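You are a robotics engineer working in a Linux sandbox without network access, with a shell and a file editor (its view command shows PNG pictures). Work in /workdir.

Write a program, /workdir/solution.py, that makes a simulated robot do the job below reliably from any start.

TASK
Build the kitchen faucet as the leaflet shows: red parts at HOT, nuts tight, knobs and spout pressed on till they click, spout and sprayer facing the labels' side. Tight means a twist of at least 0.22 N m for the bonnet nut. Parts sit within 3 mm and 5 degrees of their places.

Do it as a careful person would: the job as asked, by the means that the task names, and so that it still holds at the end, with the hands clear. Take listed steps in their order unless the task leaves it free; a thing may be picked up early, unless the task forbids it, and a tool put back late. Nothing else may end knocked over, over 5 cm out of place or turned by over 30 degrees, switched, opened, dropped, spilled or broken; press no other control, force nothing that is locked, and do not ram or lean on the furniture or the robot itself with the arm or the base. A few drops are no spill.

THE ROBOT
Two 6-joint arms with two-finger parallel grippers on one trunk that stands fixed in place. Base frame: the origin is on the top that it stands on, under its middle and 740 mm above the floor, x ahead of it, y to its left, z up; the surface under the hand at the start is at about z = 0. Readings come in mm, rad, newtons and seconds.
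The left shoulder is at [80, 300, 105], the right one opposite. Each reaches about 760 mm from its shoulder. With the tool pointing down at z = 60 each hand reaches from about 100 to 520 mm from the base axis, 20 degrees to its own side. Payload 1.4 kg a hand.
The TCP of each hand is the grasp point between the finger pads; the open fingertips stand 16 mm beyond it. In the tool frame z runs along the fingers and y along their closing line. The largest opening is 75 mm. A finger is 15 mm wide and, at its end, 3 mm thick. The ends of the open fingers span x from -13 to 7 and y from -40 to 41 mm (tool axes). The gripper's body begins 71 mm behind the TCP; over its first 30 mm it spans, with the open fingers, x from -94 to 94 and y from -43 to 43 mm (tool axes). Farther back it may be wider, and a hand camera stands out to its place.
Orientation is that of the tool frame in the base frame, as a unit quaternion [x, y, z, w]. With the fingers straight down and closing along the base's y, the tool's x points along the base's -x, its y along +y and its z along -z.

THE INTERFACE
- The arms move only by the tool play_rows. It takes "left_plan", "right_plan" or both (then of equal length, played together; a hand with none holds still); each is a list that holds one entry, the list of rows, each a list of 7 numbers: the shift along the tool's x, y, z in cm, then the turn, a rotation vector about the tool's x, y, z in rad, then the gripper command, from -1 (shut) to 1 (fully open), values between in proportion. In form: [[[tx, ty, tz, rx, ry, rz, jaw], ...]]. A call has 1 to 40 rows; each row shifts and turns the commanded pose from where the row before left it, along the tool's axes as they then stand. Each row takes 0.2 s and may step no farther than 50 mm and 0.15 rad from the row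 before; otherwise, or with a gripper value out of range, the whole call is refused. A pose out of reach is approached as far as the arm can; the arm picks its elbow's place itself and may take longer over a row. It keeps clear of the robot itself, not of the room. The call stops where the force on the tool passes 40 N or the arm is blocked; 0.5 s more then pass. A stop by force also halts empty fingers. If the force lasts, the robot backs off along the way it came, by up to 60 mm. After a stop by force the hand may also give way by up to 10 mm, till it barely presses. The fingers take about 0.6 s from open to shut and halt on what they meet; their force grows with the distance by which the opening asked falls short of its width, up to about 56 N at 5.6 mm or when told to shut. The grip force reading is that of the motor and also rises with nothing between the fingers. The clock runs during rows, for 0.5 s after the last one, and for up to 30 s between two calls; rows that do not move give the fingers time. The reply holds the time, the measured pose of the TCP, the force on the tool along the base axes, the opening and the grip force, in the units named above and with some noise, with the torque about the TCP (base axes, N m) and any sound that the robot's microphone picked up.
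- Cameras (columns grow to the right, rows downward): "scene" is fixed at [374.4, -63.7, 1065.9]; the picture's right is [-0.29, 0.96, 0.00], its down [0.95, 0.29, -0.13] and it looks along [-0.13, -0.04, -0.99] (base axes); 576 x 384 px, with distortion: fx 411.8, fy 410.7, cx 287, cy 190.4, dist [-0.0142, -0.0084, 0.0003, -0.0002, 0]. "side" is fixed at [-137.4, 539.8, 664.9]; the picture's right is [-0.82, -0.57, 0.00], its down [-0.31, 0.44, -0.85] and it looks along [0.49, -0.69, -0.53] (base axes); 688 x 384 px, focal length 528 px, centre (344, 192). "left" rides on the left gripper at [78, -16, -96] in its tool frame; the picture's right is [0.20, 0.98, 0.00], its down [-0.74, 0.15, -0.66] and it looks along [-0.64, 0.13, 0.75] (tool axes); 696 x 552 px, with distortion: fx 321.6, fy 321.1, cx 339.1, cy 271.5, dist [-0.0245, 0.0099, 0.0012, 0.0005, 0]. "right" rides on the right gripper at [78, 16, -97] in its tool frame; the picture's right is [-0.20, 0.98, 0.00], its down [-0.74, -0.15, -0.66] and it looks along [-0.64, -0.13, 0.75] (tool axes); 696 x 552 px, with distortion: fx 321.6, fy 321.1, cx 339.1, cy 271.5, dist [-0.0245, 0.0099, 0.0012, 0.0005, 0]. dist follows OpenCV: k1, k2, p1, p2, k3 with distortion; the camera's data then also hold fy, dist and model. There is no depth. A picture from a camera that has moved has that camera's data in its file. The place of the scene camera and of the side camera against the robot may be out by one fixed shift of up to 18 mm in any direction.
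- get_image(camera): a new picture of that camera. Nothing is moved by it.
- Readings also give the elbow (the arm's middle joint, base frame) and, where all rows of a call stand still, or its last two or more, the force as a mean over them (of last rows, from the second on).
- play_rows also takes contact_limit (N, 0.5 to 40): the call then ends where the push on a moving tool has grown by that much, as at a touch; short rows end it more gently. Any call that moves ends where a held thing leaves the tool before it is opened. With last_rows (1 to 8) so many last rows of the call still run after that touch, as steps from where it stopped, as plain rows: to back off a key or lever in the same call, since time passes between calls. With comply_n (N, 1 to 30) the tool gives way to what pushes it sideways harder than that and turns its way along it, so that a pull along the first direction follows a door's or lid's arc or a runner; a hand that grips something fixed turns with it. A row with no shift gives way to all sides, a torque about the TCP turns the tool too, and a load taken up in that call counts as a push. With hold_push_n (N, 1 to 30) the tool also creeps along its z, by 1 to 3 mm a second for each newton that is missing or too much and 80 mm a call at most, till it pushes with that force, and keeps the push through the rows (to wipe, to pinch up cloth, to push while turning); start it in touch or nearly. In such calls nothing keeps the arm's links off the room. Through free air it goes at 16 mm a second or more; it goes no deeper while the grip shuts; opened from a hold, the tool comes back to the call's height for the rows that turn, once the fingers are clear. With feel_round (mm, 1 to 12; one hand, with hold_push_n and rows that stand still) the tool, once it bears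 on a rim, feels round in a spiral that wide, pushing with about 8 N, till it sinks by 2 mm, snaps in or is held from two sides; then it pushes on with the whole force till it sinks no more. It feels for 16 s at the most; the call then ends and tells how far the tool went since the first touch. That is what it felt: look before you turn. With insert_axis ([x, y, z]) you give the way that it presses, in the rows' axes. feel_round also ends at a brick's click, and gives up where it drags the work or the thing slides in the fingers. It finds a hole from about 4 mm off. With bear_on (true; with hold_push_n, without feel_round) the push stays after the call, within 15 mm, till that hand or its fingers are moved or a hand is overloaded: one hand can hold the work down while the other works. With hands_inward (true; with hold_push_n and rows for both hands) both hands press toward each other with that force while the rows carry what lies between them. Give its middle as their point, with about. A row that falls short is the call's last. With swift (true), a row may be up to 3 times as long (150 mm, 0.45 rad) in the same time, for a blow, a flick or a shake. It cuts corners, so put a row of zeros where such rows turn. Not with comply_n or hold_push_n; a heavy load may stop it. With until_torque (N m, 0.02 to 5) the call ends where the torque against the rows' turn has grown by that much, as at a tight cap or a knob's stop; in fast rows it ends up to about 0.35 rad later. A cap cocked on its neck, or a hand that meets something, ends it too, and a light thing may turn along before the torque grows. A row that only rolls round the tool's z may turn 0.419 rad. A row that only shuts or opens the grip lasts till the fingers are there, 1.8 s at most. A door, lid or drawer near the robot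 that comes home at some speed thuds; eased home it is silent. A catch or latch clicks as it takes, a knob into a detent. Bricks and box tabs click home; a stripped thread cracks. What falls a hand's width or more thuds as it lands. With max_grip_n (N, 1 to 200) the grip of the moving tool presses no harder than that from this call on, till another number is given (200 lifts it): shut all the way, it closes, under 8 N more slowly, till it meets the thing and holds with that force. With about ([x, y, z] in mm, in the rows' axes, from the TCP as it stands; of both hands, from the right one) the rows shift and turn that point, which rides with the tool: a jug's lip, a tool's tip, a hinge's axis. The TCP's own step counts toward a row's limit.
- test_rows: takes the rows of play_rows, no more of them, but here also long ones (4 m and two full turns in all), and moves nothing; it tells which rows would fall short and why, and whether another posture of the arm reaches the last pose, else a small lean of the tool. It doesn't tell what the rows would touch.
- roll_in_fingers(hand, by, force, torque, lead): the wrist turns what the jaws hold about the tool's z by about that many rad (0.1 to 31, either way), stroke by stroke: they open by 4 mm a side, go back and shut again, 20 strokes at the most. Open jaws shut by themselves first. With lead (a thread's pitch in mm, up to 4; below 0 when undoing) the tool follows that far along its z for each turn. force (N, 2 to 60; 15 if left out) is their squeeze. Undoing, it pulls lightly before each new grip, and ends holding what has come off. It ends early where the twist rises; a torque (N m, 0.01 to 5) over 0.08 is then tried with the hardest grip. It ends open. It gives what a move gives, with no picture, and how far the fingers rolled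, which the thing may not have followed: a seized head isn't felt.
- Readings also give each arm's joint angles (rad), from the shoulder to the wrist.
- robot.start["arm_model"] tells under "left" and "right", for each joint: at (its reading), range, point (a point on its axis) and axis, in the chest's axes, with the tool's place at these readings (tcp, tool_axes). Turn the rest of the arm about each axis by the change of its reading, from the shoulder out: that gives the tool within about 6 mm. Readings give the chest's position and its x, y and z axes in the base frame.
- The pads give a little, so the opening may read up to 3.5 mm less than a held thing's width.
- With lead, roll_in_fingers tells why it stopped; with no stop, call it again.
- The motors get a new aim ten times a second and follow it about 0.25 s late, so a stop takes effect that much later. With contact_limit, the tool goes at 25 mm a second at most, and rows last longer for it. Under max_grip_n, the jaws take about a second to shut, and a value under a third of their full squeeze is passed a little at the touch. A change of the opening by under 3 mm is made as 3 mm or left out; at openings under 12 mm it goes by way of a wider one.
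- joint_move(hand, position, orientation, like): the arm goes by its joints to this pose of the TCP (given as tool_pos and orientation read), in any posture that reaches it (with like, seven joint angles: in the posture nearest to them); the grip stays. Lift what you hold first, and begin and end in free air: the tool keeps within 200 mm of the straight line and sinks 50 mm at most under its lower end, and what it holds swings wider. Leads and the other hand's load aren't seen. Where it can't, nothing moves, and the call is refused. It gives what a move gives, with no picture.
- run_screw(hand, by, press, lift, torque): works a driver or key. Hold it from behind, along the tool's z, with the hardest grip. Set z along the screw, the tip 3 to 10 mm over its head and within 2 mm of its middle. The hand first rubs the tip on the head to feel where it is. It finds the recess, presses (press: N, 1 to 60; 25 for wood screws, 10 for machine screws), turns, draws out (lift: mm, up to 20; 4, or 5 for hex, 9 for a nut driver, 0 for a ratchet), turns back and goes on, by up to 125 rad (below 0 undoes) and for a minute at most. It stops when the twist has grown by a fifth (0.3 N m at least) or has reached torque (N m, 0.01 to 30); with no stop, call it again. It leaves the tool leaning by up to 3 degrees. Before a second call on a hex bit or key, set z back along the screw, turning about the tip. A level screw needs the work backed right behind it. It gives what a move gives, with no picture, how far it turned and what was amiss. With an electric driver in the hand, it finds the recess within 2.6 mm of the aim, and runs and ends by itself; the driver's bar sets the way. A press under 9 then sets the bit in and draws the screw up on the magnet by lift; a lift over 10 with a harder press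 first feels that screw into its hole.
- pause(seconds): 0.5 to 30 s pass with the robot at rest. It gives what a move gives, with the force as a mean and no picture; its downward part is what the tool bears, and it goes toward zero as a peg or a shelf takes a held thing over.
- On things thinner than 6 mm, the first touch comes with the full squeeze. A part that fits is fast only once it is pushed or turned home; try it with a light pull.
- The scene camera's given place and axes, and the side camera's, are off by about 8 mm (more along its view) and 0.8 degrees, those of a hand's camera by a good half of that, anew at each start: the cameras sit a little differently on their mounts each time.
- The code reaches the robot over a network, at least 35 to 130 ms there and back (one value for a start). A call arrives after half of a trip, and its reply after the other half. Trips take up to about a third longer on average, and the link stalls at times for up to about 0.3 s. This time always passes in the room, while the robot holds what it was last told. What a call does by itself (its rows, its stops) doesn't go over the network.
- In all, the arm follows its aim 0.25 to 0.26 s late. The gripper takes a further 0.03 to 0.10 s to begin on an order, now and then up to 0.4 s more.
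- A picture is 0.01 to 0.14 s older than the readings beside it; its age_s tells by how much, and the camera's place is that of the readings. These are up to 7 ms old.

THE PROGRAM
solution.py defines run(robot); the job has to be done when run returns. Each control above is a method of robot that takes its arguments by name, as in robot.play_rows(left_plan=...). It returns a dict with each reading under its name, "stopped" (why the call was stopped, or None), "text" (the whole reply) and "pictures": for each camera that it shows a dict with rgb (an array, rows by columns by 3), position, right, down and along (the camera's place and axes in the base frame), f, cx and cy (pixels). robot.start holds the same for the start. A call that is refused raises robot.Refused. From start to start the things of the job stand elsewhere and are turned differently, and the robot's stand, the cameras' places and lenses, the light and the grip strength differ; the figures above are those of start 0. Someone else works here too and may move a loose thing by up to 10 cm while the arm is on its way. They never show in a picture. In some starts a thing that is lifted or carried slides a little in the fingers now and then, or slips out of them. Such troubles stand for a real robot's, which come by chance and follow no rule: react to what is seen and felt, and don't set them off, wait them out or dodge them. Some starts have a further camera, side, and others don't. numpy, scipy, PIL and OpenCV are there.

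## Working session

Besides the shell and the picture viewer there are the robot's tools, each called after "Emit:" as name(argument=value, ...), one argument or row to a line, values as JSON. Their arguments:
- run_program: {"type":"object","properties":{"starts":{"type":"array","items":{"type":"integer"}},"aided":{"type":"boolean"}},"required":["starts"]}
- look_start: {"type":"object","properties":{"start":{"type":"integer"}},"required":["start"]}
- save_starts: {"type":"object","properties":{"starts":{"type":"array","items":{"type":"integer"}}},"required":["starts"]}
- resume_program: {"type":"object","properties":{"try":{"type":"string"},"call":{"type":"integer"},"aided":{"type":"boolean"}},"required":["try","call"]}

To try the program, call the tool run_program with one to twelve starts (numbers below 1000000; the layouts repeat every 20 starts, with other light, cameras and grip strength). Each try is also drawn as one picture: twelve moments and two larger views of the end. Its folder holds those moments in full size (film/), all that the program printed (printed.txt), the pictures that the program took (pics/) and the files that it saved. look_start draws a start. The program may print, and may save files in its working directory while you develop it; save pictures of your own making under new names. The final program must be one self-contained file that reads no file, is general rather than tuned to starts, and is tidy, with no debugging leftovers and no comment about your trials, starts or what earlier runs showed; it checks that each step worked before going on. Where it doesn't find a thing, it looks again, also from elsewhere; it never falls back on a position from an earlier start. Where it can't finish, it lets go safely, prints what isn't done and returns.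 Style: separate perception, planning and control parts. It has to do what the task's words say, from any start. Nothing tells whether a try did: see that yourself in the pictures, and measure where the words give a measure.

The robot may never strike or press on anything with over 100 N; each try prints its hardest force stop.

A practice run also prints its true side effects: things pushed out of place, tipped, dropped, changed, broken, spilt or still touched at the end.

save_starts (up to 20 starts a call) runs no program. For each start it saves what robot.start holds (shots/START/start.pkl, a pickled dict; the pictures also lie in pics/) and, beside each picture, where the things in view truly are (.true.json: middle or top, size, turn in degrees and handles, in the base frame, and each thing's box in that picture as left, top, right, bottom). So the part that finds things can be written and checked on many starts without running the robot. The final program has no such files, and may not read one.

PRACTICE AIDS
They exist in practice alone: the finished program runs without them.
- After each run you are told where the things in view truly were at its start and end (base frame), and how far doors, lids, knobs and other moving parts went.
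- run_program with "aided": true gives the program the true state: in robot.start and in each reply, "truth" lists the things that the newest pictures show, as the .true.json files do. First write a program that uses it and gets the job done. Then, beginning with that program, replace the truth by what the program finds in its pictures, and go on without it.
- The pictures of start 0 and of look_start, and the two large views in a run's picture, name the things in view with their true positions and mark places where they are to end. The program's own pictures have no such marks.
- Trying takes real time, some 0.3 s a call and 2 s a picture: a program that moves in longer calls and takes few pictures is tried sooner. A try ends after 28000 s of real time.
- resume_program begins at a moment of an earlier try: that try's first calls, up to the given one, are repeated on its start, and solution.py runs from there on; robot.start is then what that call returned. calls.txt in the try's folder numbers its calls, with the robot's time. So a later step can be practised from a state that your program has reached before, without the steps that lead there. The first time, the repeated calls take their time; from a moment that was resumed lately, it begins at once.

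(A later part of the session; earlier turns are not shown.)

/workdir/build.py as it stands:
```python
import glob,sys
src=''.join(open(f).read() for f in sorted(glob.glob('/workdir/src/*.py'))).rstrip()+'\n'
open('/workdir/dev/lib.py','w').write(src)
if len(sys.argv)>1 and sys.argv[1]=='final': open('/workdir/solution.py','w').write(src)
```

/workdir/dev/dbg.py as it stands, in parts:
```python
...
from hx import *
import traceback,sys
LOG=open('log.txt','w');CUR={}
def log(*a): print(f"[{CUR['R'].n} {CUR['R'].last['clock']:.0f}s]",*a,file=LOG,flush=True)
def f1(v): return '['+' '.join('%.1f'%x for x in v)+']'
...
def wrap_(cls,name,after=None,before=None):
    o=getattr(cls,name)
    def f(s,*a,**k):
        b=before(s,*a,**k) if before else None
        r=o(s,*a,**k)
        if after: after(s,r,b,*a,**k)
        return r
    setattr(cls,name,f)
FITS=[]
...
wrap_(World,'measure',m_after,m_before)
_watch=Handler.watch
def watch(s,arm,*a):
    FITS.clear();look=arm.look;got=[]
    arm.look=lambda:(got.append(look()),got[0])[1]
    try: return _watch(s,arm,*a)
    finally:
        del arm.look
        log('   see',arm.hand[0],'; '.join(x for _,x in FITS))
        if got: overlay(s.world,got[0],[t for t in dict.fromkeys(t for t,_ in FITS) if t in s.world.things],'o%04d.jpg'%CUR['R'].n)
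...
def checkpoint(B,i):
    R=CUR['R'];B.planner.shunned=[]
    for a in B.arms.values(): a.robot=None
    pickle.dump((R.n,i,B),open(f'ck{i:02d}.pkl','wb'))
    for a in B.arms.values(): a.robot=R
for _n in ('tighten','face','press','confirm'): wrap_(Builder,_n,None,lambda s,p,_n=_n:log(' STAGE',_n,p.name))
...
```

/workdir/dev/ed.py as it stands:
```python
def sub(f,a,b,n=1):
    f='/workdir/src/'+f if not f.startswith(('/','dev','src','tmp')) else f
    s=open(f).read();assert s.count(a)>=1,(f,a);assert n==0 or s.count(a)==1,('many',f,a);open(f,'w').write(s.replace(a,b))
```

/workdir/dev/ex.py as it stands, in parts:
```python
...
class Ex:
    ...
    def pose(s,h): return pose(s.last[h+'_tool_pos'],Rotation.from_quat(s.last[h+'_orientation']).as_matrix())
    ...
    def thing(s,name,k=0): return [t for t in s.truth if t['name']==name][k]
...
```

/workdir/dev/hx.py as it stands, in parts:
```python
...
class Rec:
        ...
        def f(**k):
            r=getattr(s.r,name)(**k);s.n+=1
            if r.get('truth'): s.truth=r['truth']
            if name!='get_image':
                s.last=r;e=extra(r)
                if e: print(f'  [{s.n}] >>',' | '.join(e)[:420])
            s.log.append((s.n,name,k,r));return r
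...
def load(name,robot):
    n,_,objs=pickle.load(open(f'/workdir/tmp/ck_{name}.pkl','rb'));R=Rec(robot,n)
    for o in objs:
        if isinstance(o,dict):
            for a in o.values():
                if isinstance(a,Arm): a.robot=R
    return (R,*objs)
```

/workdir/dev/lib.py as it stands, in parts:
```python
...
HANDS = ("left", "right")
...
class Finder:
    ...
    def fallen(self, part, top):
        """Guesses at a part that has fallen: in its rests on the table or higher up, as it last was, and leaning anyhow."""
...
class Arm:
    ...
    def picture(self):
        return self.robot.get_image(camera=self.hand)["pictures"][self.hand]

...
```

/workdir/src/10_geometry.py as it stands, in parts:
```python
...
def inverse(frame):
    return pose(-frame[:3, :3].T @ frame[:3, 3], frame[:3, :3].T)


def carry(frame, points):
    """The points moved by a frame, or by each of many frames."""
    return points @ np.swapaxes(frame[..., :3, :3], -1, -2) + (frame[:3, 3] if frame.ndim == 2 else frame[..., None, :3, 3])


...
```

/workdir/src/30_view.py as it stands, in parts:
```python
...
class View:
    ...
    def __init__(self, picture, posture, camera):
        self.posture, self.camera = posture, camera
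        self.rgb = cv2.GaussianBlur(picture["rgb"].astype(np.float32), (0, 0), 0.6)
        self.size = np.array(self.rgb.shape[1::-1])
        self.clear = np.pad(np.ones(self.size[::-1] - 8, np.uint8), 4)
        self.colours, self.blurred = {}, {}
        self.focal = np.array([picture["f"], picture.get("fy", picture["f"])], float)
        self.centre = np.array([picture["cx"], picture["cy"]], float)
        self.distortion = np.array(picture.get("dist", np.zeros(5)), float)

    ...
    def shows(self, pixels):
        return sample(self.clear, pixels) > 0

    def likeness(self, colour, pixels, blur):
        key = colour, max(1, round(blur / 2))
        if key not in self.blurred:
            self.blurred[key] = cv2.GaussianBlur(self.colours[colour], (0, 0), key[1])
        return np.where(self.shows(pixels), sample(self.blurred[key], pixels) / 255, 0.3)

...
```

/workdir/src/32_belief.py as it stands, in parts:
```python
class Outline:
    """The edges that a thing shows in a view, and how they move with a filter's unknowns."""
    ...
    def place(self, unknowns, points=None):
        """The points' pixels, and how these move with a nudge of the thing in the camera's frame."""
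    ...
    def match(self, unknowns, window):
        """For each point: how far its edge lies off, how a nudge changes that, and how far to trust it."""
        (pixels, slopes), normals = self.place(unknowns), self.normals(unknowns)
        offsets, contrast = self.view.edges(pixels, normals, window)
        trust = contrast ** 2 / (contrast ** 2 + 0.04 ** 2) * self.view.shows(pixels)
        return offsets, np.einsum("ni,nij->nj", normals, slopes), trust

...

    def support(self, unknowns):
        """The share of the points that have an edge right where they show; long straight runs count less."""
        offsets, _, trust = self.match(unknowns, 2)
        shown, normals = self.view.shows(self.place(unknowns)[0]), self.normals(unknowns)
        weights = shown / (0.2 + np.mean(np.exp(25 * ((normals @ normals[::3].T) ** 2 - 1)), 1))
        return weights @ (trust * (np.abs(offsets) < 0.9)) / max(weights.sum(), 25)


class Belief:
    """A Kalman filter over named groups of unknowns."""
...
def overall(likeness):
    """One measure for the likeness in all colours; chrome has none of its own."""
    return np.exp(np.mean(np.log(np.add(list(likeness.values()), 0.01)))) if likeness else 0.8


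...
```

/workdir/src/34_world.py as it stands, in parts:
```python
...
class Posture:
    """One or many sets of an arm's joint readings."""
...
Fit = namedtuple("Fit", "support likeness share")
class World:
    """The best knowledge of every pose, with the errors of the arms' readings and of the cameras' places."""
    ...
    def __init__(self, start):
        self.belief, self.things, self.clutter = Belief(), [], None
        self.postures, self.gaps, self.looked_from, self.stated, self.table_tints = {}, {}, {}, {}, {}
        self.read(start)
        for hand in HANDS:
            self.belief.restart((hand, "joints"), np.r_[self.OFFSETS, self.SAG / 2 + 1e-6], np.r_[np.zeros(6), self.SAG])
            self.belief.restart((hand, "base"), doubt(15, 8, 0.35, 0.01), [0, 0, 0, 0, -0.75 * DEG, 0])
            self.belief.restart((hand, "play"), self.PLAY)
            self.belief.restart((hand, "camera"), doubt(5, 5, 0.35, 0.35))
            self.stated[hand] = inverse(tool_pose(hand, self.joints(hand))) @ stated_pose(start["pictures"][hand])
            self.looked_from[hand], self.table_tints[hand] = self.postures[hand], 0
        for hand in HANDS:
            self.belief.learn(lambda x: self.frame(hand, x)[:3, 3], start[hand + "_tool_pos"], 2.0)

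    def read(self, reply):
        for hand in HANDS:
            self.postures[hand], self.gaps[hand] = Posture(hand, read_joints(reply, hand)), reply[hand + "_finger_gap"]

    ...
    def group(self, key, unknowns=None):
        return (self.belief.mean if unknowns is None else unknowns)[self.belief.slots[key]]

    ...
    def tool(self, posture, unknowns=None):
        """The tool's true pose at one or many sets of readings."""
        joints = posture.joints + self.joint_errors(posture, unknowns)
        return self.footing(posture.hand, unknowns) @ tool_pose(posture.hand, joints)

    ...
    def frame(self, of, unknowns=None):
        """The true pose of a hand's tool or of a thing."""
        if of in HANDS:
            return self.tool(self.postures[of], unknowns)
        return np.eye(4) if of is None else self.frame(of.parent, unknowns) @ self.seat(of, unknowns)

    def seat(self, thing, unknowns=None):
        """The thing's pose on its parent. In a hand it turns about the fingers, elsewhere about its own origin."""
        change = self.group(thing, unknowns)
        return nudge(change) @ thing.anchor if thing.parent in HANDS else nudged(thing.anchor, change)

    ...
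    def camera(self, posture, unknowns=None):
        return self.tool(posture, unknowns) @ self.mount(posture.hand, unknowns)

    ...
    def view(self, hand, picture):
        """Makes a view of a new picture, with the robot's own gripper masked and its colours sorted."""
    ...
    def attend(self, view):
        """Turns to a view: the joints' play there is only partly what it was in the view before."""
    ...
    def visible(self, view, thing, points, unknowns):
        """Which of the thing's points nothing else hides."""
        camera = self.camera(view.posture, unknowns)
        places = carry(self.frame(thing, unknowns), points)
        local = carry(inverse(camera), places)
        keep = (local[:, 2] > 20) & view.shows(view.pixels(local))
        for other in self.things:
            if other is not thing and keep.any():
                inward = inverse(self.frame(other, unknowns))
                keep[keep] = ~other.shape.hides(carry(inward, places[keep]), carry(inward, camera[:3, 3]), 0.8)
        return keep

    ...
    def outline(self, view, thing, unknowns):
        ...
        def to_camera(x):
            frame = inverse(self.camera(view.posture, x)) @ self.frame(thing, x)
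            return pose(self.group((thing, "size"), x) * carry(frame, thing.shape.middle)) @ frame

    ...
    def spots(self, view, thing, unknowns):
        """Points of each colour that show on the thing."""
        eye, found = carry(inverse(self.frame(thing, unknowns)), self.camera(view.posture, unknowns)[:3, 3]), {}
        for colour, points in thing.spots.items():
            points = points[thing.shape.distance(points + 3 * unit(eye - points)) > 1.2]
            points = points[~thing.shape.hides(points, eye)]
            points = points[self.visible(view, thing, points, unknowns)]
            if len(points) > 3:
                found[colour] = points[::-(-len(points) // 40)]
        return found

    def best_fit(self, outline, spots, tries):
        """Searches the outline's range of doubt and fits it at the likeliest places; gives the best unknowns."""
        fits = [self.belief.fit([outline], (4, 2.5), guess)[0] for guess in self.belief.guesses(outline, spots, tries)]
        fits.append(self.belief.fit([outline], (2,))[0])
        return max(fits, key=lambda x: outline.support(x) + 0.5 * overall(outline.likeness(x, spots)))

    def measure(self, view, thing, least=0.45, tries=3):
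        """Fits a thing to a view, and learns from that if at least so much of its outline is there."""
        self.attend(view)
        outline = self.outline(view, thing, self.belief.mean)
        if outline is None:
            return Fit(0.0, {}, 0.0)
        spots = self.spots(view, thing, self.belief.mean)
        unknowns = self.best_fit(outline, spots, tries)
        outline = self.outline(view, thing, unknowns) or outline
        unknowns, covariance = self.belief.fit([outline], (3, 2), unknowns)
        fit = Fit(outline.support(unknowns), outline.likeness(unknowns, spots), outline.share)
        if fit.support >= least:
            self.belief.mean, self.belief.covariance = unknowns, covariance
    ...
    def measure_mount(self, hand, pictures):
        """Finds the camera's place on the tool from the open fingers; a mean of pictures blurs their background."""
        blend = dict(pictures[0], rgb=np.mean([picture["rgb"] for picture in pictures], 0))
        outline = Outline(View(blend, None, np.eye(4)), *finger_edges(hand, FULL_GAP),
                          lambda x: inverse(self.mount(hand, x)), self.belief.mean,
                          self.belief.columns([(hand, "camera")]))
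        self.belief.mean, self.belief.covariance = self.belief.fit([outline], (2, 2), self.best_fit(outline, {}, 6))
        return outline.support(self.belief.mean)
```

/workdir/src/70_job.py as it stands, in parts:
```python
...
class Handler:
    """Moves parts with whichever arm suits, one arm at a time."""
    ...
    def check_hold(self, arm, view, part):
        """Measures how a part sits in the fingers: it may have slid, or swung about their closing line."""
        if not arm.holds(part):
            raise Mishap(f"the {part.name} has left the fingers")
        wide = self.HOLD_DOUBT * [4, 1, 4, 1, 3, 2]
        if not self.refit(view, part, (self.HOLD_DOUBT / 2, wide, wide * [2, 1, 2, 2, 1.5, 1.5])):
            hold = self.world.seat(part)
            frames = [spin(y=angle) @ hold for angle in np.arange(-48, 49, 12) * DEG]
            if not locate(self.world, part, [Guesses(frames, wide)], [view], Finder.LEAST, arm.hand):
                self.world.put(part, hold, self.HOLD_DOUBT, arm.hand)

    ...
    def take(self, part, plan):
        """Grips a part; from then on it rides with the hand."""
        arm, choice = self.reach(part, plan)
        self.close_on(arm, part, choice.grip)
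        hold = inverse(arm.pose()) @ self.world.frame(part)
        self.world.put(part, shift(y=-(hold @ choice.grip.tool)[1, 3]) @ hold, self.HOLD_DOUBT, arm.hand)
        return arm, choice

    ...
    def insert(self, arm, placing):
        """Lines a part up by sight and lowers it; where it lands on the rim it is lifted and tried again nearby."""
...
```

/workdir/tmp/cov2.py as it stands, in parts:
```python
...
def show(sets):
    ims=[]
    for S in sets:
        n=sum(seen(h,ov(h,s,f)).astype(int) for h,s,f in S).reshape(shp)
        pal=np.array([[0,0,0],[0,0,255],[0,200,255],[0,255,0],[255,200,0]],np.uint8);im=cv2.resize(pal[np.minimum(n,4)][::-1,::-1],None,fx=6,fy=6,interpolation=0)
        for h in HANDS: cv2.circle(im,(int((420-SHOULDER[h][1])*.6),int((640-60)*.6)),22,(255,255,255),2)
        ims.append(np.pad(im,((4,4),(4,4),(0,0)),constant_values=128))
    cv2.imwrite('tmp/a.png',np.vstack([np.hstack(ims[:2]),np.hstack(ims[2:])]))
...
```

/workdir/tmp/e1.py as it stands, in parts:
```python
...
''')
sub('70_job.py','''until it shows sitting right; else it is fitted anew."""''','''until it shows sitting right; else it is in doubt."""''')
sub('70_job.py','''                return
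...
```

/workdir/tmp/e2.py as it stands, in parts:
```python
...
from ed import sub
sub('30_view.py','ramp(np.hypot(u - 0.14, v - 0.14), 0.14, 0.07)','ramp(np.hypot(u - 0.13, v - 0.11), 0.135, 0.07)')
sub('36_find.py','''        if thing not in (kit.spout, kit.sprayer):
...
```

```bash
cd /workdir && cat src/50_plan.py
```

```text
# ======================================================================================
# Planning: free space, ways through it, and the choice of a hand and a grip
# ======================================================================================

def overview(hand, swing, yaw=35 * DEG, roll=110 * DEG):
    """A posture well above everything, with the camera looking down; the angles count toward the robot's middle."""
    inward = -SIDE[hand]
    return np.array([inward * swing, -10 * DEG, 85 * DEG, 85 * DEG, np.pi / 2 - inward * yaw, inward * roll])


def parked(hand):
    return overview(hand, -105 * DEG)


def survey_postures(hand, number):
    """Where a hand looks from in a survey; every other survey looks from elsewhere. It ends parked."""
    outward, inward = ((30,), (40, 5, -30, -65)) if hand == "left" else ((-30, 10, 50), (30, -5, -40, -75))
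    yaw, roll, offset = ((35, 110, 0), (45, 75, -17))[number % 2]
    return [overview(hand, (swing + offset) * DEG, sign * yaw * DEG, sign * roll * DEG)
            for sign, swings in ((-1, outward), (1, inward)) for swing in swings] + [parked(hand)]


def raised(hand, joints, heights):
    """Postures with the tool straight above where it is, leaning outward no more than the arm demands."""
    tool, axis = tool_pose(hand, joints), np.array([np.sin(joints[0]), -np.cos(joints[0]), 0])
    leans = [turn(axis * lean) @ tool[:3, :3] for lean in np.arange(0, 80, 3) * DEG]
    options = joints_for(hand, np.array([[pose(tool[:3, 3] + height * UP, lean) for lean in leans] for height in heights]))
    merits = np.minimum(joint_room(options), 0.05) - 0.001 * np.arange(len(leans))
    return [row[merit.argmax()] for row, merit in zip(options, merits) if merit.max() > -0.04] or [joints]


def hubs(joints):
    """Postures high over the table, at the swing and roll of the given one."""
    return [np.r_[joints[0], np.array(middle) * DEG, joints[5]] for middle in ((8, 85, 60, 90), (-10, 85, 80, 90))]


class Space:
    """What stands in the way of one arm, as things are now and with the other arm parked."""
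    FAR = 40.0

    def __init__(self, world, hand, without=()):
        self.world, self.hand = world, hand
        self.obstacles = [(KEEP_OUT, np.eye(4))] + [(thing.shape, inverse(world.frame(thing))) for thing in world.things
                                                    if thing.parent not in HANDS and thing not in without]
        self.other_arm = cKDTree(arm_balls(OTHER[hand], parked(OTHER[hand]), FULL_GAP)[0][:len(LINK_PLACES)])

    def rooms(self, joints, gap, load=None):
        """For each of many postures the room to each known obstacle, and to the clutter as it may be and likely is."""
        postures = Posture(self.hand, joints)
        centres, radii = self.world.balls(postures, gap)
        if load:
            centres = np.concatenate([centres, carry(self.world.tool(postures) @ self.world.seat(load), load.points)], 1)
            radii = np.r_[radii, np.full(len(load.points), 2.0)]
        distances = [shape.distance(carry(inward, centres), self.FAR + radii.max()) for shape, inward in self.obstacles]
        distances += [centres[..., 2], self.other_arm.query(centres, distance_upper_bound=150)[0] - 50]
        shoulder, elbow = np.moveaxis(links(self.hand, joints)[0][:, :2, None], 1, 0)
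        share = np.clip(np.sum((centres - shoulder) * (elbow - shoulder), -1, keepdims=True) / UPPER_ARM ** 2, 0, 1)
        distances.append(np.linalg.norm(centres - shoulder - share * (elbow - shoulder), axis=-1) - 50)
        distances[-1][:, :len(LINK_PLACES)] = np.inf
        rooms = np.minimum((np.array(distances + self.world.clutter.distances(centres)) - radii).min(2), self.FAR)
        return rooms[:-2], rooms[-2], rooms[-1]

    def crowding(self, joints, gap, scale, load=None):
        """For each of many postures how near it comes to things, fading over a scale in mm; and its least room.
        Too little room to the robot itself counts less there: that has a margin, and the robot keeps clear by itself."""
        known, possible, likely = self.rooms(joints, gap, load)
        rooms = np.vstack([known, np.maximum(possible, -scale) + 2 * scale, np.maximum(likely, -2 * scale)])
        known[[0, -1]] = np.maximum(known[[0, -1]], known[[0, -1]] / 3)
        return np.sum(np.exp(-rooms / scale), 0), known.min(0), likely

    def stroke_costs(self, tools, rise, gap, push=0.0, caution=1.0):
        """The cost of moving straight up and down over each of many poses of the tool; infinite where it can't be."""
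        def costs_of(some):
            joints = self.world.readings_for(self.hand, np.array([shift(z=height) @ some for height in np.linspace(0, rise, 3)]))
            pressing = joints[0] + give(self.hand, joints[0], -push * UP, np.zeros(3))
            reserve = np.minimum(joint_room(joints).min(0), joint_room(pressing) + 0.02)
            found, fine = np.full(len(some), np.inf), reserve > -0.005
            if fine.any():
                crowding, room, _ = (part.reshape(3, -1) for part in self.crowding(joints[:, fine].reshape(-1, 6), gap, 6.0))
                risky = (reserve[fine] < 0.03) | (room.min(0) < 1.5)
                total = crowding.max(0) + caution * np.exp(-reserve[fine] / 0.07) + 6 * risky
                found[fine] = np.where(room.min(0) > -2, total, np.inf)
            return found

        centres, radii = gripper_balls(self.hand, round(gap))
        costs, likely = np.full(tools.shape[:-2], np.inf), tools[..., 2, 2] < -0.15
        for centre, radius in zip(centres[radii > 12], radii[radii > 12]):
            likely &= tools[..., 2, :3] @ centre + tools[..., 2, 3] > radius - 2
        if likely.any():
            first, back = kinds(tools[likely].reshape(-1, 16))
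            batches = np.array_split(tools[likely][first], len(first) // 500 + 1)
            costs[likely] = np.concatenate([costs_of(batch) for batch in batches])[back]
        return costs

    def hidden(self, points, tools):
        """For each of many poses of the tool, the share of some points that things hide from the hand's camera."""
        eyes = np.repeat((tools @ CAMERA_MOUNT[self.hand])[:, :3, 3], len(points), 0)
        points = np.tile(points, (len(tools), 1))
        behind = [shape.hides(carry(inward, points), carry(inward, eyes)) for shape, inward in self.obstacles[1:]]
        return np.any(behind, 0).reshape(len(tools), -1).mean(1)

    def leg(self, start, end, gap):
        """The cost and the least room of going from one posture to another by the joints."""
        ends = carry(tool_pose(self.hand, np.linspace(start, end, 5)), np.array([[0, 0, 15], [90, 0, -100], [-90, 0, -90]]))
        length = np.linalg.norm(np.diff(ends, axis=0), axis=2).sum(0).max()
        crowding, room, likely = self.crowding(np.linspace(start, end, int(length / 20) + 3), gap, 9.0,
                                               self.world.held_by(self.hand))
        least = min(room[1:-1].min(), likely[1:-1].min() + 15)
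        return 40 + length * (1 + 25 * crowding.mean()) + 600 * np.exp(-least / 3), least

    def way_out(self, load):
        """The sideways shift over the table after which a held thing can be lifted without catching anywhere."""
        shifts = np.vstack([np.zeros(3), ring_of(10, 0, 5.3)[0], ring_of(20, 0, 10.5)[0]])
        stages = [(0.5, 0), (1, 0), (1, 10), (1, 20), (1, 35)]
        tools = np.array([[pose(share * way + height * UP) for way in shifts] for share, height in stages])
        joints = self.world.readings_for(self.hand, tools @ self.world.frame(self.hand))
        rooms = self.rooms(np.nan_to_num(joints).reshape(-1, 6), self.world.gaps[self.hand], load)[0]
        costs = np.exp(-rooms / 3).sum(0).reshape(len(stages), -1).sum(0) + 0.03 * np.linalg.norm(shifts, axis=1)
        return shifts[np.argmin(costs + 100 * (joint_room(joints[:-1]).min(0) < 0))]

    def route(self, goal, gap):
        """A way to a posture, as pairs of a posture and the least room on the way to it."""
        start, heights = self.world.joints(self.hand), (30, 65, 110, 170, 240)
        nodes = [start, goal] + [node for end in (start, goal) for node in raised(self.hand, end, heights) + hubs(end)]
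        places = tool_pose(self.hand, np.array(nodes))[:, :3, 3]
        costs, rooms = 40 + 2 * np.linalg.norm(places[:, None] - places, axis=2), {}
        while True:
            before, way = dijkstra(costs, indices=0, return_predecessors=True)[1], [1]
            while way[0]:
                way.insert(0, before[way[0]])
            legs = list(zip(way, way[1:]))
            if all(leg in rooms for leg in legs):
                return [(nodes[b], rooms[a, b]) for a, b in legs]
            for a, b in legs:
                if (a, b) not in rooms:
                    costs[a, b], rooms[a, b] = self.leg(nodes[a], nodes[b], gap)


Choice = namedtuple("Choice", "cost hand grip goal", defaults=(np.inf, None, None, None))
Goals = namedtuple("Goals", "parent frames costs", defaults=(0.0,))


def cheapest(choices):
    return min(choices, key=lambda choice: choice.cost, default=Choice())


class Planner:
    """Chooses hands, grips and places."""

    def __init__(self, world):
        self.world, self.tried, self.shunned = world, None, []

    def shun(self):
        """Notes that the grip tried last has led to a mishap."""
        self.shunned, self.tried = self.shunned + [self.tried] * (self.tried is not None), None

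    def taking_costs(self, hand, part, grips, frames, rise, push=0.0):
        """The cost of each grip on a part at one or many poses. Grips like one that failed cost more."""
        tools = frames[..., None, :, :] @ grips.approaches
        costs = grips.costs[hand] + Space(self.world, hand, [part]).stroke_costs(tools, rise, part.opening, push)
        for number, tool in enumerate(tool for which, thing, tool in self.shunned if (which, thing) == (hand, part)):
            costs += (1 + number) * np.exp(-np.sum(((tools - tool) * [1, 1, 1, 0.02]) ** 2, (-2, -1)) / 0.3)
        return costs + 0.1 * np.linalg.norm((tools - self.world.frame(hand))[..., :3, :3], axis=(-2, -1)) ** 0.5

    def placing_costs(self, hand, part, tools, goals):
        """For each of the tool's poses on a part the cost of reaching each goal, in each lean that is allowed there."""
        leans = LEANS[:1] if goals.parent else part.leans
        tools = (self.world.frame(goals.parent) @ goals.frames)[:, None] @ tools[:, None, None] @ leans
        costs = Space(self.world, hand, [part]).stroke_costs(tools, part.clear, part.parting, caution=1 if part.stands else 4)
        return costs + np.reshape(goals.costs, (-1, 1)) + 1.5 * (np.arange(len(leans)) > 0)

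    def carrying_costs(self, hand, part, grips, frames, goals):
        """The cost of each grip for taking a part from one or many poses to the handiest of the goals."""
        costs = self.taking_costs(hand, part, grips, frames, part.rise) + (grips.fitting[hand] if goals.parent else 0.0)
        least, placing = np.min(np.atleast_2d(costs), 0), np.full(costs.shape[-1], np.inf)
        best = np.argsort(least)[:min(np.isfinite(least).sum(), 250)]
        if len(best):
            first, back = kinds(grips.tools[best].reshape(-1, 16) if part.symmetry else grips.tools[best, 2])
            placing[best] = self.placing_costs(hand, part, grips.tools[best[first]], goals).min((1, 2))[back]
        return costs + placing

    def carrying(self, part, goals):
        """The best way to take a part from where it is to one of the goals; in a tight spot, from a finer choice."""
        frame, choices = self.world.frame(part), []
        for grips in [part.grips_at(frame)] + [part.finer_grips] * bool(upright(frame)):
            for hand in HANDS if grips.each and cheapest(choices).cost > 7 else ():
                tools = shift(z=30) @ frame @ grips.approaches
                hidden = Space(self.world, hand, [part]).hidden(carry(frame, part.points[:8]), tools)
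                costs = self.carrying_costs(hand, part, grips, frame, goals) + 2 * hidden ** 2
                choices.append(Choice(costs.min(), hand, grips.each[costs.argmin()]))
        return cheapest(choices)

    def pressing(self, part):
        """The best way to hold a seated part for pressing it home: upright and near its axis."""
        grips, frame = part.grips, self.world.frame(part)
        extra = np.sum((grips.tools[:, :2, 3] / 12) ** 2, 1) + lean_cost(np.arccos(-grips.tools[:, 2, 2]))
        return cheapest(Choice(cost, hand, grip) for hand in HANDS
                        for cost, grip in zip(self.taking_costs(hand, part, grips, frame, 12.0, PRESS) + extra, grips.each))

    def turning(self, part, frame, angle):
        """The best way to turn a seated part by as much of an angle as one stroke can; the goal is that much."""
        angles, choices = np.linspace(0, angle, int(np.ceil(abs(angle) / YAWS[1] - 0.01)) + 1), []
        for hand in HANDS:
            costs = self.taking_costs(hand, part, part.grips, frame @ np.array([spin(z=yaw) for yaw in angles]), 8.0)
            totals = np.maximum.accumulate(costs, 0)[1:] + 0.8 * angle / angles[1:, None]
            step, grip = np.unravel_index(totals.argmin(), totals.shape)
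            choices.append(Choice(totals[step, grip], hand, part.grips.each[grip], angles[step + 1]))
        return cheapest(choices)

    def viewing(self, place, distance, eyes):
        """The best way to look at a place from nearby, and from elsewhere than some eyes; the goal is the tool's pose."""
        ways, choices = lattice([YAWS, np.arange(0, 70, 10) * DEG, [0.0, 50.0, 110.0]]), []
        tools = np.array([pose(place, aim(yaw, pitch)) @ shift(z=-distance - more) for yaw, pitch, more in ways])
        for hand in HANDS:
            costs = Space(self.world, hand).stroke_costs(tools, 0.0, FULL_GAP) + lean_cost(ways[:, 1]) + ways[:, 2] / 40
            for eye in eyes:
                costs += 3 * np.exp(-np.sum(((tools @ CAMERA_MOUNT[hand])[:, :3, 3] - eye) ** 2, 1) / 100 ** 2)
            choices.append(Choice(costs.min(), hand, None, tools[costs.argmin()]))
        return cheapest(choices)

    def table_spots(self, part, rest, near):
        """Free poses of a part on the table in one of its rests, by preference near a place."""
        yaws = np.arange(0, part.period(rest) or DEG, 45 * DEG)
        places = lattice([np.arange(120.0, 460, 20), np.arange(-300.0, 301, 20), yaws])
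        frames = pose_array(places * [1, 1, 0], about_axis(2, places[:, 2])) @ resting(part.shape, rest)
        points = carry(frames, part.points[:30])
        rooms = [shape.distance(carry(inward, points), 70) for shape, inward in Space(self.world, HANDS[0], [part]).obstacles]
        rooms = np.min(rooms + self.world.clutter.distances(points), (0, 2))
        merits = np.where(rooms > 15, rooms - 0.15 * np.linalg.norm(places[:, :2] - near, axis=1), -np.inf)
        return frames[spread_out(places, merits, [45, 45, 0.5], 4 + 4 * len(yaws))]

    def stopovers(self, part, goals):
        """Places on the table where a part can be taken anew, each with the cost of going on to one of the goals.
        A fallen part may also be laid down again, at worst just as it lies."""
        frames, costs, rests = [np.zeros((0, 4, 4))], [np.zeros(0)], {UPRIGHT: 0.0} if part.stands else {}
        if not upright(self.world.frame(part)):
            rests |= {rest_of(self.world.frame(part)): 6.0} | {rest: 0.0 for rest in part.rests if rest != UPSIDE_DOWN}
        for rest, extra in rests.items():
            if len(spots := self.table_spots(part, rest, (240, 0))):
                grips = part.grips_at(spots[0])
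                each = [self.carrying_costs(hand, part, grips, spots, goals) for hand in HANDS]
                onward = extra + np.min(each, (0, 2), initial=np.inf)
                frames.append(part.alike(spots[np.isfinite(onward)], rest))
                costs.append(np.repeat(onward[np.isfinite(onward)], len(part.alike(spots[:1], rest))))
        return Goals(None, np.vstack(frames), np.concatenate(costs))

    def holder_places(self, part, holder, holes, origins):
        """Poses of a part in free holes of the holder. The holder topples unless the part's middle lies over it, or
        the part stands as it did in its own hole. Origins are the poses on the holder that parts were drawn from."""
        def overhang(frames):
            return holder.shape.distance(carry(frames, part.shape.middle[None])[:, 0] * [1, 1, 0] + UP, 60)

        frames = inverse(self.world.frame(holder)) @ np.vstack([hole @ ALL_TURNS for hole in holes])
        allowed = np.full(len(frames), 10.0)
        for owner, origin in origins.items():
            same = np.linalg.norm((frames - origin)[:, :2, 3], axis=1) < 25
            allowed[same] = max(overhang(origin[None])[0] + 2, 10) if owner is part else -np.inf
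        points = carry(self.world.frame(holder) @ frames, part.points)
        rooms = [shape.distance(carry(inward, points)) for shape, inward in Space(self.world, HANDS[0], [part, holder]).obstacles]
        fine = (overhang(frames) < allowed) & (np.min(rooms, (0, 2)) > 8)
        return Goals(holder, frames, np.where(fine, 0.1 * np.maximum(overhang(frames), 0), np.inf))

    def resting_places(self, part):
        """Places on the table that are handy for a held part. It had best stand firm; at worst it leans as it is held."""
        frame, rests = self.world.frame(part), (UPRIGHT, *part.rests)
        groups = [part.alike(self.table_spots(part, rest, frame[:2, 3]), rest) for rest in rests]
        as_held = self.table_spots(part, rest_of(frame), frame[:2, 3])
        groups += [as_held, shift(z=12) @ as_held]
        costs = np.repeat([4.0 * ((rest == UPRIGHT) != part.stands) for rest in rests] + [15, 25], [len(group) for group in groups])
        return Goals(None, np.vstack(groups), costs + np.linalg.norm((np.vstack(groups) - frame)[:, :3], axis=(1, 2)) / 200)
```

```bash
cd /workdir && cat src/10_geometry.py | sed -n 60,118p; cat dev/hx.py | head -20; cat dev/fallen.py dev/replay.py; sed -n 252,268p src/36_find.py
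```

```text
    """The points moved by a frame, or by each of many frames."""
    return points @ np.swapaxes(frame[..., :3, :3], -1, -2) + (frame[:3, 3] if frame.ndim == 2 else frame[..., None, :3, 3])


def unit(vectors):
    return vectors / np.maximum(np.linalg.norm(vectors, axis=-1, keepdims=True), 1e-9)


def wrap(angle, period=2 * np.pi):
    return (angle + period / 2) % period - period / 2


def heading(frame):
    return np.arctan2(frame[1, 0], frame[0, 0])


def tilt(frame):
    return np.arccos(np.clip(frame[2, 2], -1, 1))


def upright(frame):
    return tilt(frame) < 12 * DEG


def along(a, b, spacing):
    """Evenly spaced points between a and b, with their direction."""
    a, b = np.asarray(a, float), np.asarray(b, float)
    count = max(1, round(np.linalg.norm(b - a) / spacing))
    share = (np.arange(count)[:, None] + 0.5) / count
    return a + share * (b - a), np.tile(unit(b - a), (count, 1))


def lattice(axes):
    return np.stack(np.meshgrid(*axes, indexing="ij"), -1).reshape(-1, len(axes))


def kinds(rows):
    """The numbers of the rows that differ, and for each row which of those it equals."""
    _, first, back = np.unique(np.round(rows + 1e-7, 3), axis=0, return_index=True, return_inverse=True)
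    return first, back.ravel()


def scattered(points, count):
    """Some of the points, as far apart as they can be."""
    chosen, nearest = [0], np.full(len(points), np.inf)
    while len(chosen) < min(count, len(points)):
        nearest = np.minimum(nearest, np.linalg.norm(points - points[chosen[-1]], axis=1))
        chosen.append(nearest.argmax())
    return points[chosen]


def sample(image, pixels):
    """Bilinear lookup at an array of (column, row) places."""
    flat = np.asarray(pixels, np.float32).reshape(-1, 2)
    count = len(flat)
    grid = np.resize(flat, (max(1, -(-count // 512)), 512, 2))
    values = cv2.remap(image, grid, None, cv2.INTER_LINEAR, borderMode=cv2.BORDER_REPLICATE)
    return values.reshape((-1,) + image.shape[2:])[:count].reshape(pixels.shape[:-1] + image.shape[2:])

"""dev harness: call counter, checkpoints, overlays"""
import pickle,os,time,glob
from lib import *
import lib
np.set_printoptions(precision=2,suppress=True,linewidth=200)
def P(p,yaw=0,pitch=0): return pose(p,aim(yaw*DEG,pitch*DEG))
def Z(x,y,yaw,z=0): return pose((x,y,z),turn((0,0,yaw*DEG)))
def extra(r): return [l for l in r['text'].split('\n') if l.strip() and not l.startswith(('clock','left_','right_','chest','stops so far')) and 'joints allow' not in l]
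class Rec:
    def __init__(s,robot,n=0): s.r=robot;s.start=robot.start;s.n=n;s.Refused=robot.Refused;s.last=robot.start;s.truth=robot.start.get('truth');s.log=[]
    def __getattr__(s,name):
        if name.startswith('__') or name=='r': raise AttributeError(name)
        def f(**k):
            r=getattr(s.r,name)(**k);s.n+=1
            if r.get('truth'): s.truth=r['truth']
            if name!='get_image':
                s.last=r;e=extra(r)
                if e: print(f'  [{s.n}] >>',' | '.join(e)[:420])
            s.log.append((s.n,name,k,r));return r
        return f
"""offline bench on the dropped-part states"""
import sys,os
sys.path.insert(0,'/workdir/dev')
from hx import *
TRUTH={
215:"deck plate [455, -106, 31] tilt 153 | red cartridge [180, -183, 10] tilt 90 | blue cartridge [180, -142, 10] tilt 90 | spout ring [256, -286, 8] tilt 0 | side sprayer [362, -320, 16] tilt 91 | bonnet nut [236, -120, 6] tilt 180 | red knob [417, 127, 23] tilt 90 | bonnet nut [228, 80, 6] tilt 0 | blue knob [88, 17, 23] tilt 90 | spout [410, -255, 38] tilt 99",
216:"red cartridge [455, 105, 10] tilt 90 | blue cartridge [464, -85, 10] tilt 90 | red knob [293, 227, 19] tilt 0 | blue knob [353, 137, 19] tilt 180 | spout [528, 57, 79] tilt 145",
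217:"deck plate [241, -58, 13] tilt 0 | red cartridge [436, -156, 27] tilt 0 | blue cartridge [370, 111, 10] tilt 90 | spout ring [107, -65, 8] tilt 0 | side sprayer [243, -305, 16] tilt 91 | bonnet nut [141, 70, 6] tilt 0 | red knob [364, 167, 19] tilt 180 | bonnet nut [272, 138, 6] tilt 180 | blue knob [372, 218, 19] tilt 180 | spout [310, -159, 56] tilt 104",
218:"red cartridge [190, 45, 10] tilt 90 | blue cartridge [477, 206, 10] tilt 90 | side sprayer [424, -296, 16] tilt 91 | red knob [337, 207, 19] tilt 180 | blue knob [463, 141, 19] tilt 180 | spout [482, -133, 24] tilt 70",
202:"deck plate [206, -88, 13] tilt 0 | red cartridge [263, -181, 10] tilt 90 | blue cartridge [267, 63, 10] tilt 90 | spout ring [351, -323, 46] tilt 155 | side sprayer [305, -286, 38] tilt 105 | bonnet nut [88, 4, 6] tilt 0 | red knob [312, 151, 23] tilt 90 | bonnet nut [302, 58, 6] tilt 0 | blue knob [562, 154, 23] tilt 90 | spout [428, -238, 89] tilt 29"}
import re
def truth(s): return [(m[1].strip(),np.array(eval(m[2]),float),int(m[3])) for m in re.finditer(r'([a-z ]+) (\[.*?\]) tilt (\d+)',TRUTH[s])]
def rebuild(B):
    """a Builder of the current code with the old one's knowledge"""
    kit=Kit();W=B.world;old=[B.kit.body,B.kit.holder]+B.kit.parts;new=[kit.body,kit.holder]+kit.parts;m=dict(zip(old,new))
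    for o,n in m.items():
        n.anchor=o.anchor;n.parent=m.get(o.parent,o.parent)
        if hasattr(o,'seat'): n.seat=o.seat
    W.things=[m[t] for t in W.things]
    W.belief.slots={(m[k] if k in m else (m[k[0]],k[1]) if k[0] in m else k):v for k,v in W.belief.slots.items()}
    N=Builder.__new__(Builder);N.__dict__=dict(B.__dict__);N.kit=kit;N.finder=Finder(W,kit);N.planner=Planner(W)
    N.holder_failed=False;N.origins={m[t]:f for t,f in getattr(B,'origins',{}).items()}
    if hasattr(B.finder,'doubted'): N.finder.doubted={m[t] for t in B.finder.doubted};N.finder.last.update({m[t]:f for t,f in B.finder.last.items()})
    N.seated={m[t] for t in B.seated};N.depths={m[t]:d for t,d in B.depths.items()}
    N.faced={m[t] for t in getattr(B,'faced',())}
    return N
def case(s,k=0):
    d=glob.glob(f'/workdir/runs/0*_start{s}/views.pkl')[-1][:-9]
    n,_,B=pickle.load(open(d+'ck00.pkl','rb'));V=pickle.load(open(d+'views.pkl','rb'))[0][k]
    for v in V: v.rgb=v.rgb.astype(np.float32)
    return rebuild(B),V
def report(B,s):
    W=B.world;out=[]
    for t in B.kit.parts:
        tr=[x for x in truth(s) if x[0]==t.name]
        if t not in W.things: out.append(f'{t.name}: MISSING'+('' if tr else '?'));continue
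        F=W.frame(t);c=carry(F,t.shape.middle)
        if tr:
            _,p,a=min(tr,key=lambda x:np.linalg.norm(x[1]-c));out.append(f'{t.name}: {np.linalg.norm(p-c):.0f}mm tilt {tilt(F)/DEG:.0f}/{a}')
        else: out.append(f'{t.name}: {np.round(c)} tilt {tilt(F)/DEG:.0f}')
    return ' | '.join(out)
"""offline: a checkpoint's Builder with the survey pictures taken between two calls"""
import sys;sys.path[:0]=['/workdir/dev','/workdir/tmp']
from fallen import *
import json,pp
def builder(run,ck): return rebuild(pickle.load(open(f'/workdir/runs/{run}/ck{ck:02d}.pkl','rb'))[2])
def views_of(B,run,a,b):
    W=B.world;V=[]
    for f in dict.fromkeys(pp.pic(run,n) for n in range(a,b+1)):
        if f==pp.pic(run,a-1): continue
        p=json.load(open(f[:-3]+'json'));p['rgb']=cv2.imread(f)[...,::-1];h='left' if 'left' in f else 'right'
        for g in HANDS: W.postures[g]=Posture(g,parked(g));W.gaps[g]=75.
        V.append(W.view(h,p))
    for g in HANDS: W.postures[g]=Posture(g,parked(g))
    return V
def show(B,t):
    W=B.world
    return f'{t.name} {np.round(W.middle(t))} tilt {tilt(W.frame(t))/DEG:.0f}' if t in W.things else t.name+' none'
        """Until the body has been seen, the two arms' views don't agree: each arm tries by itself."""
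        world, body, before, found = self.world, self.kit.body, self.world.state(), []
        for hand in HANDS:
            own = [view for view in views if view.posture.hand == hand]
            frames = TopMap(world, own).candidates(body, UPRIGHT, self.allowed, 3)
            frames += [frame @ shift(y=2 * BODY.middle[1]) @ spin(z=np.pi) for frame in frames]
            if merit := locate(world, body, [Guesses(frames, doubt(15, 0.05, 0.05, 4))], own, self.LEAST):
                found.append((merit, world.frame(body)))
            world.restore(before)
            world.forget(body)
        if found:
            world.put(body, max(found, key=lambda pair: pair[0])[1], doubt(8, 0.05, 0.05, 2))

    def calibrate(self, views):
        """Fits the body in one arm's views, beginning with each of the best, and keeps what suits them all most."""
        world, body, before, results = self.world, self.kit.body, self.world.state(), []
        views = sorted((view for view in views if world.sight(view, body) > 0.3), key=lambda view: -world.sight(view, body))
```

```bash
cd /workdir && cat > tmp/e6.py <<'E'
import sys;sys.path.insert(0,'dev')
from ed import sub
sub('30_view.py','''        self.colours, self.blurred = {}, {}
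''','''        self.colours, self.blurred, self.twins = {}, {}, []
''')
sub('32_belief.py','''    def support(self, unknowns):
        """The share of the points that have an edge right where they show; long straight runs count less."""
        offsets, _, trust = self.match(unknowns, 2)
        shown, normals = self.view.shows(self.place(unknowns)[0]), self.normals(unknowns)
        weights = shown / (0.2 + np.mean(np.exp(25 * ((normals @ normals[::3].T) ** 2 - 1)), 1))
        return weights @ (trust * (np.abs(offsets) < 0.9)) / max(weights.sum(), 25)
''','''    def weights(self, unknowns):
        """How much each point counts: less on long straight runs."""
        shown, normals = self.view.shows(self.place(unknowns)[0]), self.normals(unknowns)
        return shown / (0.2 + np.mean(np.exp(25 * ((normals @ normals[::3].T) ** 2 - 1)), 1))

    def support(self, unknowns):
        """The share of the points that have an edge right where they show."""
        (offsets, _, trust), weights = self.match(unknowns, 2), self.weights(unknowns)
        return weights @ (trust * (np.abs(offsets) < 0.9)) / max(weights.sum(), 25)

    def sameness(self, unknowns, other):
        """The share of the outline's length in the picture that has its edge at the very same place in another view."""
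        twin = Outline(other, self.points, self.directions, self.to_camera, unknowns, [])
        (offsets, _, trust), (twin_offsets, _, twin_trust) = self.match(unknowns, 3), twin.match(unknowns, 3)
        weights = self.weights(unknowns) * trust * twin_trust / carry(self.to_camera(unknowns), self.points)[:, 2]
        return weights @ (np.abs(offsets - twin_offsets) < 0.5) / (weights.sum() + 1e-9)
''')
sub('34_world.py','''        self.belief, self.things, self.clutter = Belief(), [], None
''','''        self.belief, self.things, self.clutter, self.held_views = Belief(), [], None, []
''')
sub('34_world.py','''    def seat(self, thing, unknowns=None):
''','''    def frame_in(self, view, thing, unknowns):
        """A thing's pose when a view was taken: a held one has come along with the hand since."""
        held = thing.parent == view.posture.hand
        return self.tool(view.posture, unknowns) @ self.seat(thing, unknowns) if held else self.frame(thing, unknowns)

    def seat(self, thing, unknowns=None):
''')
sub('34_world.py','''        places = carry(self.frame(thing, unknowns), points)
''','''        places = carry(self.frame_in(view, thing, unknowns), points)
''')
sub('34_world.py','''@ self.frame(thing, x)
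            return pose(self.group((thing, "size")''','''@ self.frame_in(view, thing, x)
            return pose(self.group((thing, "size")''')
sub('34_world.py','''        eye, found = carry(inverse(self.frame(thing, unknowns)), self.camera(view.posture, unknowns)[:3, 3]), {}
''','''        eye, found = (inverse(self.frame_in(view, thing, unknowns)) @ self.camera(view.posture, unknowns))[:3, 3], {}
''')
sub('34_world.py','''    def best_fit(self, outline, spots, tries):
        """Searches the outline's range of doubt and fits it at the likeliest places; gives the best unknowns."""
        fits = [self.belief.fit([outline], (4, 2.5), guess)[0] for guess in self.belief.guesses(outline, spots, tries)]
        fits.append(self.belief.fit([outline], (2,))[0])
        return max(fits, key=lambda x: outline.support(x) + 0.5 * overall(outline.likeness(x, spots)))

    def measure(self, view, thing, least=0.45, tries=3):
        """Fits a thing to a view, and learns from that if at least so much of its outline is there."""
        self.attend(view)
        outline = self.outline(view, thing, self.belief.mean)
        if outline is None:
            return Fit(0.0, {}, 0.0)
        spots = self.spots(view, thing, self.belief.mean)
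        unknowns = self.best_fit(outline, spots, tries)
        outline = self.outline(view, thing, unknowns) or outline
        unknowns, covariance = self.belief.fit([outline], (3, 2), unknowns)
        fit = Fit(outline.support(unknowns), outline.likeness(unknowns, spots), outline.share)
''','''    def pair(self, view, thing):
        """Gives a view as twins those earlier ones that show a held thing at the same place, against other backgrounds."""
        outline = self.outline(view, thing, self.belief.mean)
        alike = [other for other in self.held_views if outline and outline.sameness(self.belief.mean, other) > 0.5]
        apart = [np.linalg.norm((other.camera - view.camera)[:2, 3]) for other in alike]
        view.twins = [alike[k] for k in np.argsort(apart)[-2:] if apart[k] > 20]
        if min(apart, default=np.inf) > 20:
            self.held_views = self.held_views[-5:] + [view]

    def best_fit(self, outlines, spots, tries):
        """Searches the outlines' range of doubt and fits them at the likeliest places; gives the best unknowns."""
        def merit(x):
            return sum(outline.support(x) + 0.5 * overall(outline.likeness(x, its)) for outline, its in zip(outlines, spots))

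        guesses = [guess for outline, its in zip(outlines, spots) for guess in self.belief.guesses(outline, its, tries)]
        fits = [self.belief.fit(outlines, (4, 2.5), guess)[0] for guess in guesses]
        return max(fits + [self.belief.fit(outlines, (2,))[0]], key=merit)

    def measure(self, view, thing, least=0.45, tries=3):
        """Fits a thing to a view, a held one also to its twins; learns from that if at least so much of its outline is there."""
        self.attend(view)
        outlines = [self.outline(each, thing, self.belief.mean) for each in [view] + view.twins * (thing.parent in HANDS)]
        if outlines[0] is None:
            return Fit(0.0, {}, 0.0)
        outlines = list(filter(None, outlines))
        spots = [self.spots(outline.view, thing, self.belief.mean) for outline in outlines]
        unknowns = self.best_fit(outlines, spots, tries)
        outlines = [self.outline(outline.view, thing, unknowns) or outline for outline in outlines]
        unknowns, covariance = self.belief.fit(outlines, (3, 2), unknowns)
        support = np.mean([outline.support(unknowns) for outline in outlines])
        fit = Fit(support, outlines[0].likeness(unknowns, spots[0]), outlines[0].share)
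''')
sub('34_world.py','self.best_fit(outline, {}, 6))','self.best_fit([outline], [{}], 6))')
sub('70_job.py','''        wide = self.HOLD_DOUBT * [4, 1, 4, 1, 3, 2]
''','''        self.world.pair(view, part)
        wide = self.HOLD_DOUBT * [4, 1, 4, 1, 3, 2]
''')
sub('70_job.py','''        hold = inverse(arm.pose()) @ self.world.frame(part)
''','''        hold, self.world.held_views = inverse(arm.pose()) @ self.world.frame(part), []
''')
E
python3 tmp/e6.py && python3 build.py
cat > dev/light.py <<'E'
"""small dumps of a World, for offline replay of looks"""
import sys;sys.path.insert(0,'/workdir/dev')
from hx import *
def things_of(kit): return [kit.body,kit.holder]+kit.parts
def dump_world(W,kit):
    m={t:i for i,t in enumerate(things_of(kit))};key=lambda k:m[k] if k in m else (m[k[0]],k[1]) if k[0] in m else k
    return dict(slots={key(k):v for k,v in W.belief.slots.items()},mean=W.belief.mean.copy(),cov=W.belief.covariance.copy(),things=[m[t] for t in W.things],
        put=[(t.anchor,m.get(t.parent,t.parent),getattr(t,'seat',None)) for t in m],postures={h:p.joints for h,p in W.postures.items()},looked={h:p.joints for h,p in W.looked_from.items()},
        gaps=dict(W.gaps),stated=dict(W.stated),tints={h:np.copy(v) for h,v in W.table_tints.items()})
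def load_world(d,kit):
    T=things_of(kit);W=World.__new__(World);W.belief=Belief();W.clutter=None;W.held_views=[]
    key=lambda k:T[k] if isinstance(k,int) else (T[k[0]],k[1]) if isinstance(k[0],int) else k
    W.belief.slots={key(k):v for k,v in d['slots'].items()};W.belief.mean=d['mean'].copy();W.belief.covariance=d['cov'].copy();W.things=[T[i] for i in d['things']]
    for t,(a,p,s) in zip(T,d['put']):
        t.anchor=a;t.parent=T[p] if isinstance(p,int) else p
        if s is not None: t.seat=s
    W.postures={h:Posture(h,j) for h,j in d['postures'].items()};W.looked_from={h:Posture(h,j) for h,j in d['looked'].items()}
    W.gaps=dict(d['gaps']);W.stated=d['stated'];W.table_tints={h:np.copy(v) for h,v in d['tints'].items()}
    return W
def pack(p): return dict(p,rgb=cv2.imencode('.png',p['rgb'])[1])
def unpack(p): return dict(p,rgb=cv2.imdecode(p['rgb'],1))
E
python3 - <<'E'
s=open('/workdir/dev/dbg.py').read()
s=s.replace('''    FITS.clear();look=arm.look;got=[]
    arm.look=lambda:(got.append(look()),got[0])[1]
''','''    FITS.clear();got=[];d=dump_world(s.world,s.kit)
    def look():
        p=arm.picture();T=things_of(s.kit)
        pickle.dump(dict(world=d,picture=pack(p),hand=arm.hand,n=CUR['R'].n,focus=T.index(a[0]) if a and a[0] else None,by=sys._getframe(3).f_code.co_name),open('w%04d.pkl'%CUR['R'].n,'wb'))
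        got.append(s.world.view(arm.hand,p));return got[0]
    arm.look=look
''').replace('import traceback,sys\n','import traceback,sys\nfrom light import *\n')
s=s.replace('''_watch=Handler.watch
''','''SAME=[]
wrap_(Outline,'sameness',lambda s,r,b,*a:SAME.append('%.2f'%r))
wrap_(World,'pair',lambda s,r,b,v,t:log('   pair',*SAME,'twins',len(v.twins)) if SAME else None,lambda *a:SAME.clear())
_watch=Handler.watch
''')
s=s.replace('''    pickle.dump((R.n,i,B),open(f'ck{i:02d}.pkl','wb'))
''','''    B.world.held_views=[];keep=[(t,t.grips,t.finer_grips) for t in B.kit.parts];C=B.world.clutter;F=C and C.fields
    for t in B.kit.parts: t.grips=t.finer_grips=None
    if C: C.fields=[f.astype(np.float32) for f in F]
    pickle.dump((R.n,i,B),open(f'ck{i:02d}.pkl','wb'))
    if C: C.fields=F
    for t,a,b in keep: t.grips,t.finer_grips=a,b
''')
open('/workdir/dev/dbg.py','w').write(s)
s=open('/workdir/dev/fallen.py').read()
s=s.replace("    W.things=[m[t] for t in W.things]\n","    W.things=[m[t] for t in W.things];W.held_views=[]\n")
open('/workdir/dev/fallen.py','w').write(s)
E
sed -n 177,200p src/15_solids.py; python3 - <<'E'
import sys,pickle;sys.path.insert(0,'/workdir/dev')
from hx import *
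n,i,B=pickle.load(open('/workdir/runs/054_start908/ck03.pkl','rb'))
for k,v in B.__dict__.items(): print(k,len(pickle.dumps(v))//1000,end=' ')
print(len(pickle.dumps(B.world.clutter))//1000, [len(pickle.dumps(a.reply))//1000 for a in B.arms.values()])
E
ls runs/054_start909/*.pkl runs/052_start821/*.pkl; du -sh runs/054_start909 runs/052_start821 runs
```

```text
    def skin(self, spacing, colour=None):
        return np.vstack([carry(s.frame, s.skin(spacing)) for s in self.solids if colour in (None, s.colour)])

    def distance(self, points, limit=20.0, colour=None):
        """The signed distance of each point, or the limit where it is farther."""
        out = np.full(points.shape[:-1], float(limit))
        near = np.all((points > self.box[0] - limit) & (points < self.box[1] + limit), axis=-1)
        if near.any():
            out[near] = np.min([s.distance(carry(inward, points[near])) for s, inward in zip(self.solids, self.inward)
                                if colour in (None, s.colour)] + [out[near]], 0)
        return out

    def hides(self, points, eye, margin=-0.2):
        """Whether the shape stands between each point and the eye."""
        sight = eye - points
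        steps = np.minimum(self.STEPS[:, None], np.linalg.norm(sight, axis=1))
        return (self.distance(points + steps[..., None] * unit(sight), max(margin, 0) + 1) < margin).any(0)

    def edges(self, eye, spacing):
        found = [(s.frame, s.edges(carry(inward, eye), spacing)) for s, inward in zip(self.exact, self.inward)]
        points, directions = stacked((carry(f, p), d @ f[:3, :3].T) for f, (p, d) in found)
        keep = ~self.hides(points, eye)
        return points[keep], directions[keep]

world 23024 kit 8590 arms 23028 finder 23091 planner 23024 surveys 0 stale 0 seated 2824 origins 0 holder_failed 0 depths 0 faced 0 14256 [1, 1]
runs/052_start821/ck00.pkl
runs/052_start821/ck01.pkl
runs/052_start821/ck02.pkl
runs/052_start821/ck03.pkl
runs/052_start821/ck04.pkl
runs/052_start821/ck05.pkl
runs/052_start821/ck06.pkl
runs/052_start821/lag.pkl
runs/054_start909/ck00.pkl
runs/054_start909/ck01.pkl
runs/054_start909/ck02.pkl
runs/054_start909/ck03.pkl
runs/054_start909/lag.pkl
97M	runs/054_start909
160M	runs/052_start821
20G	runs
```

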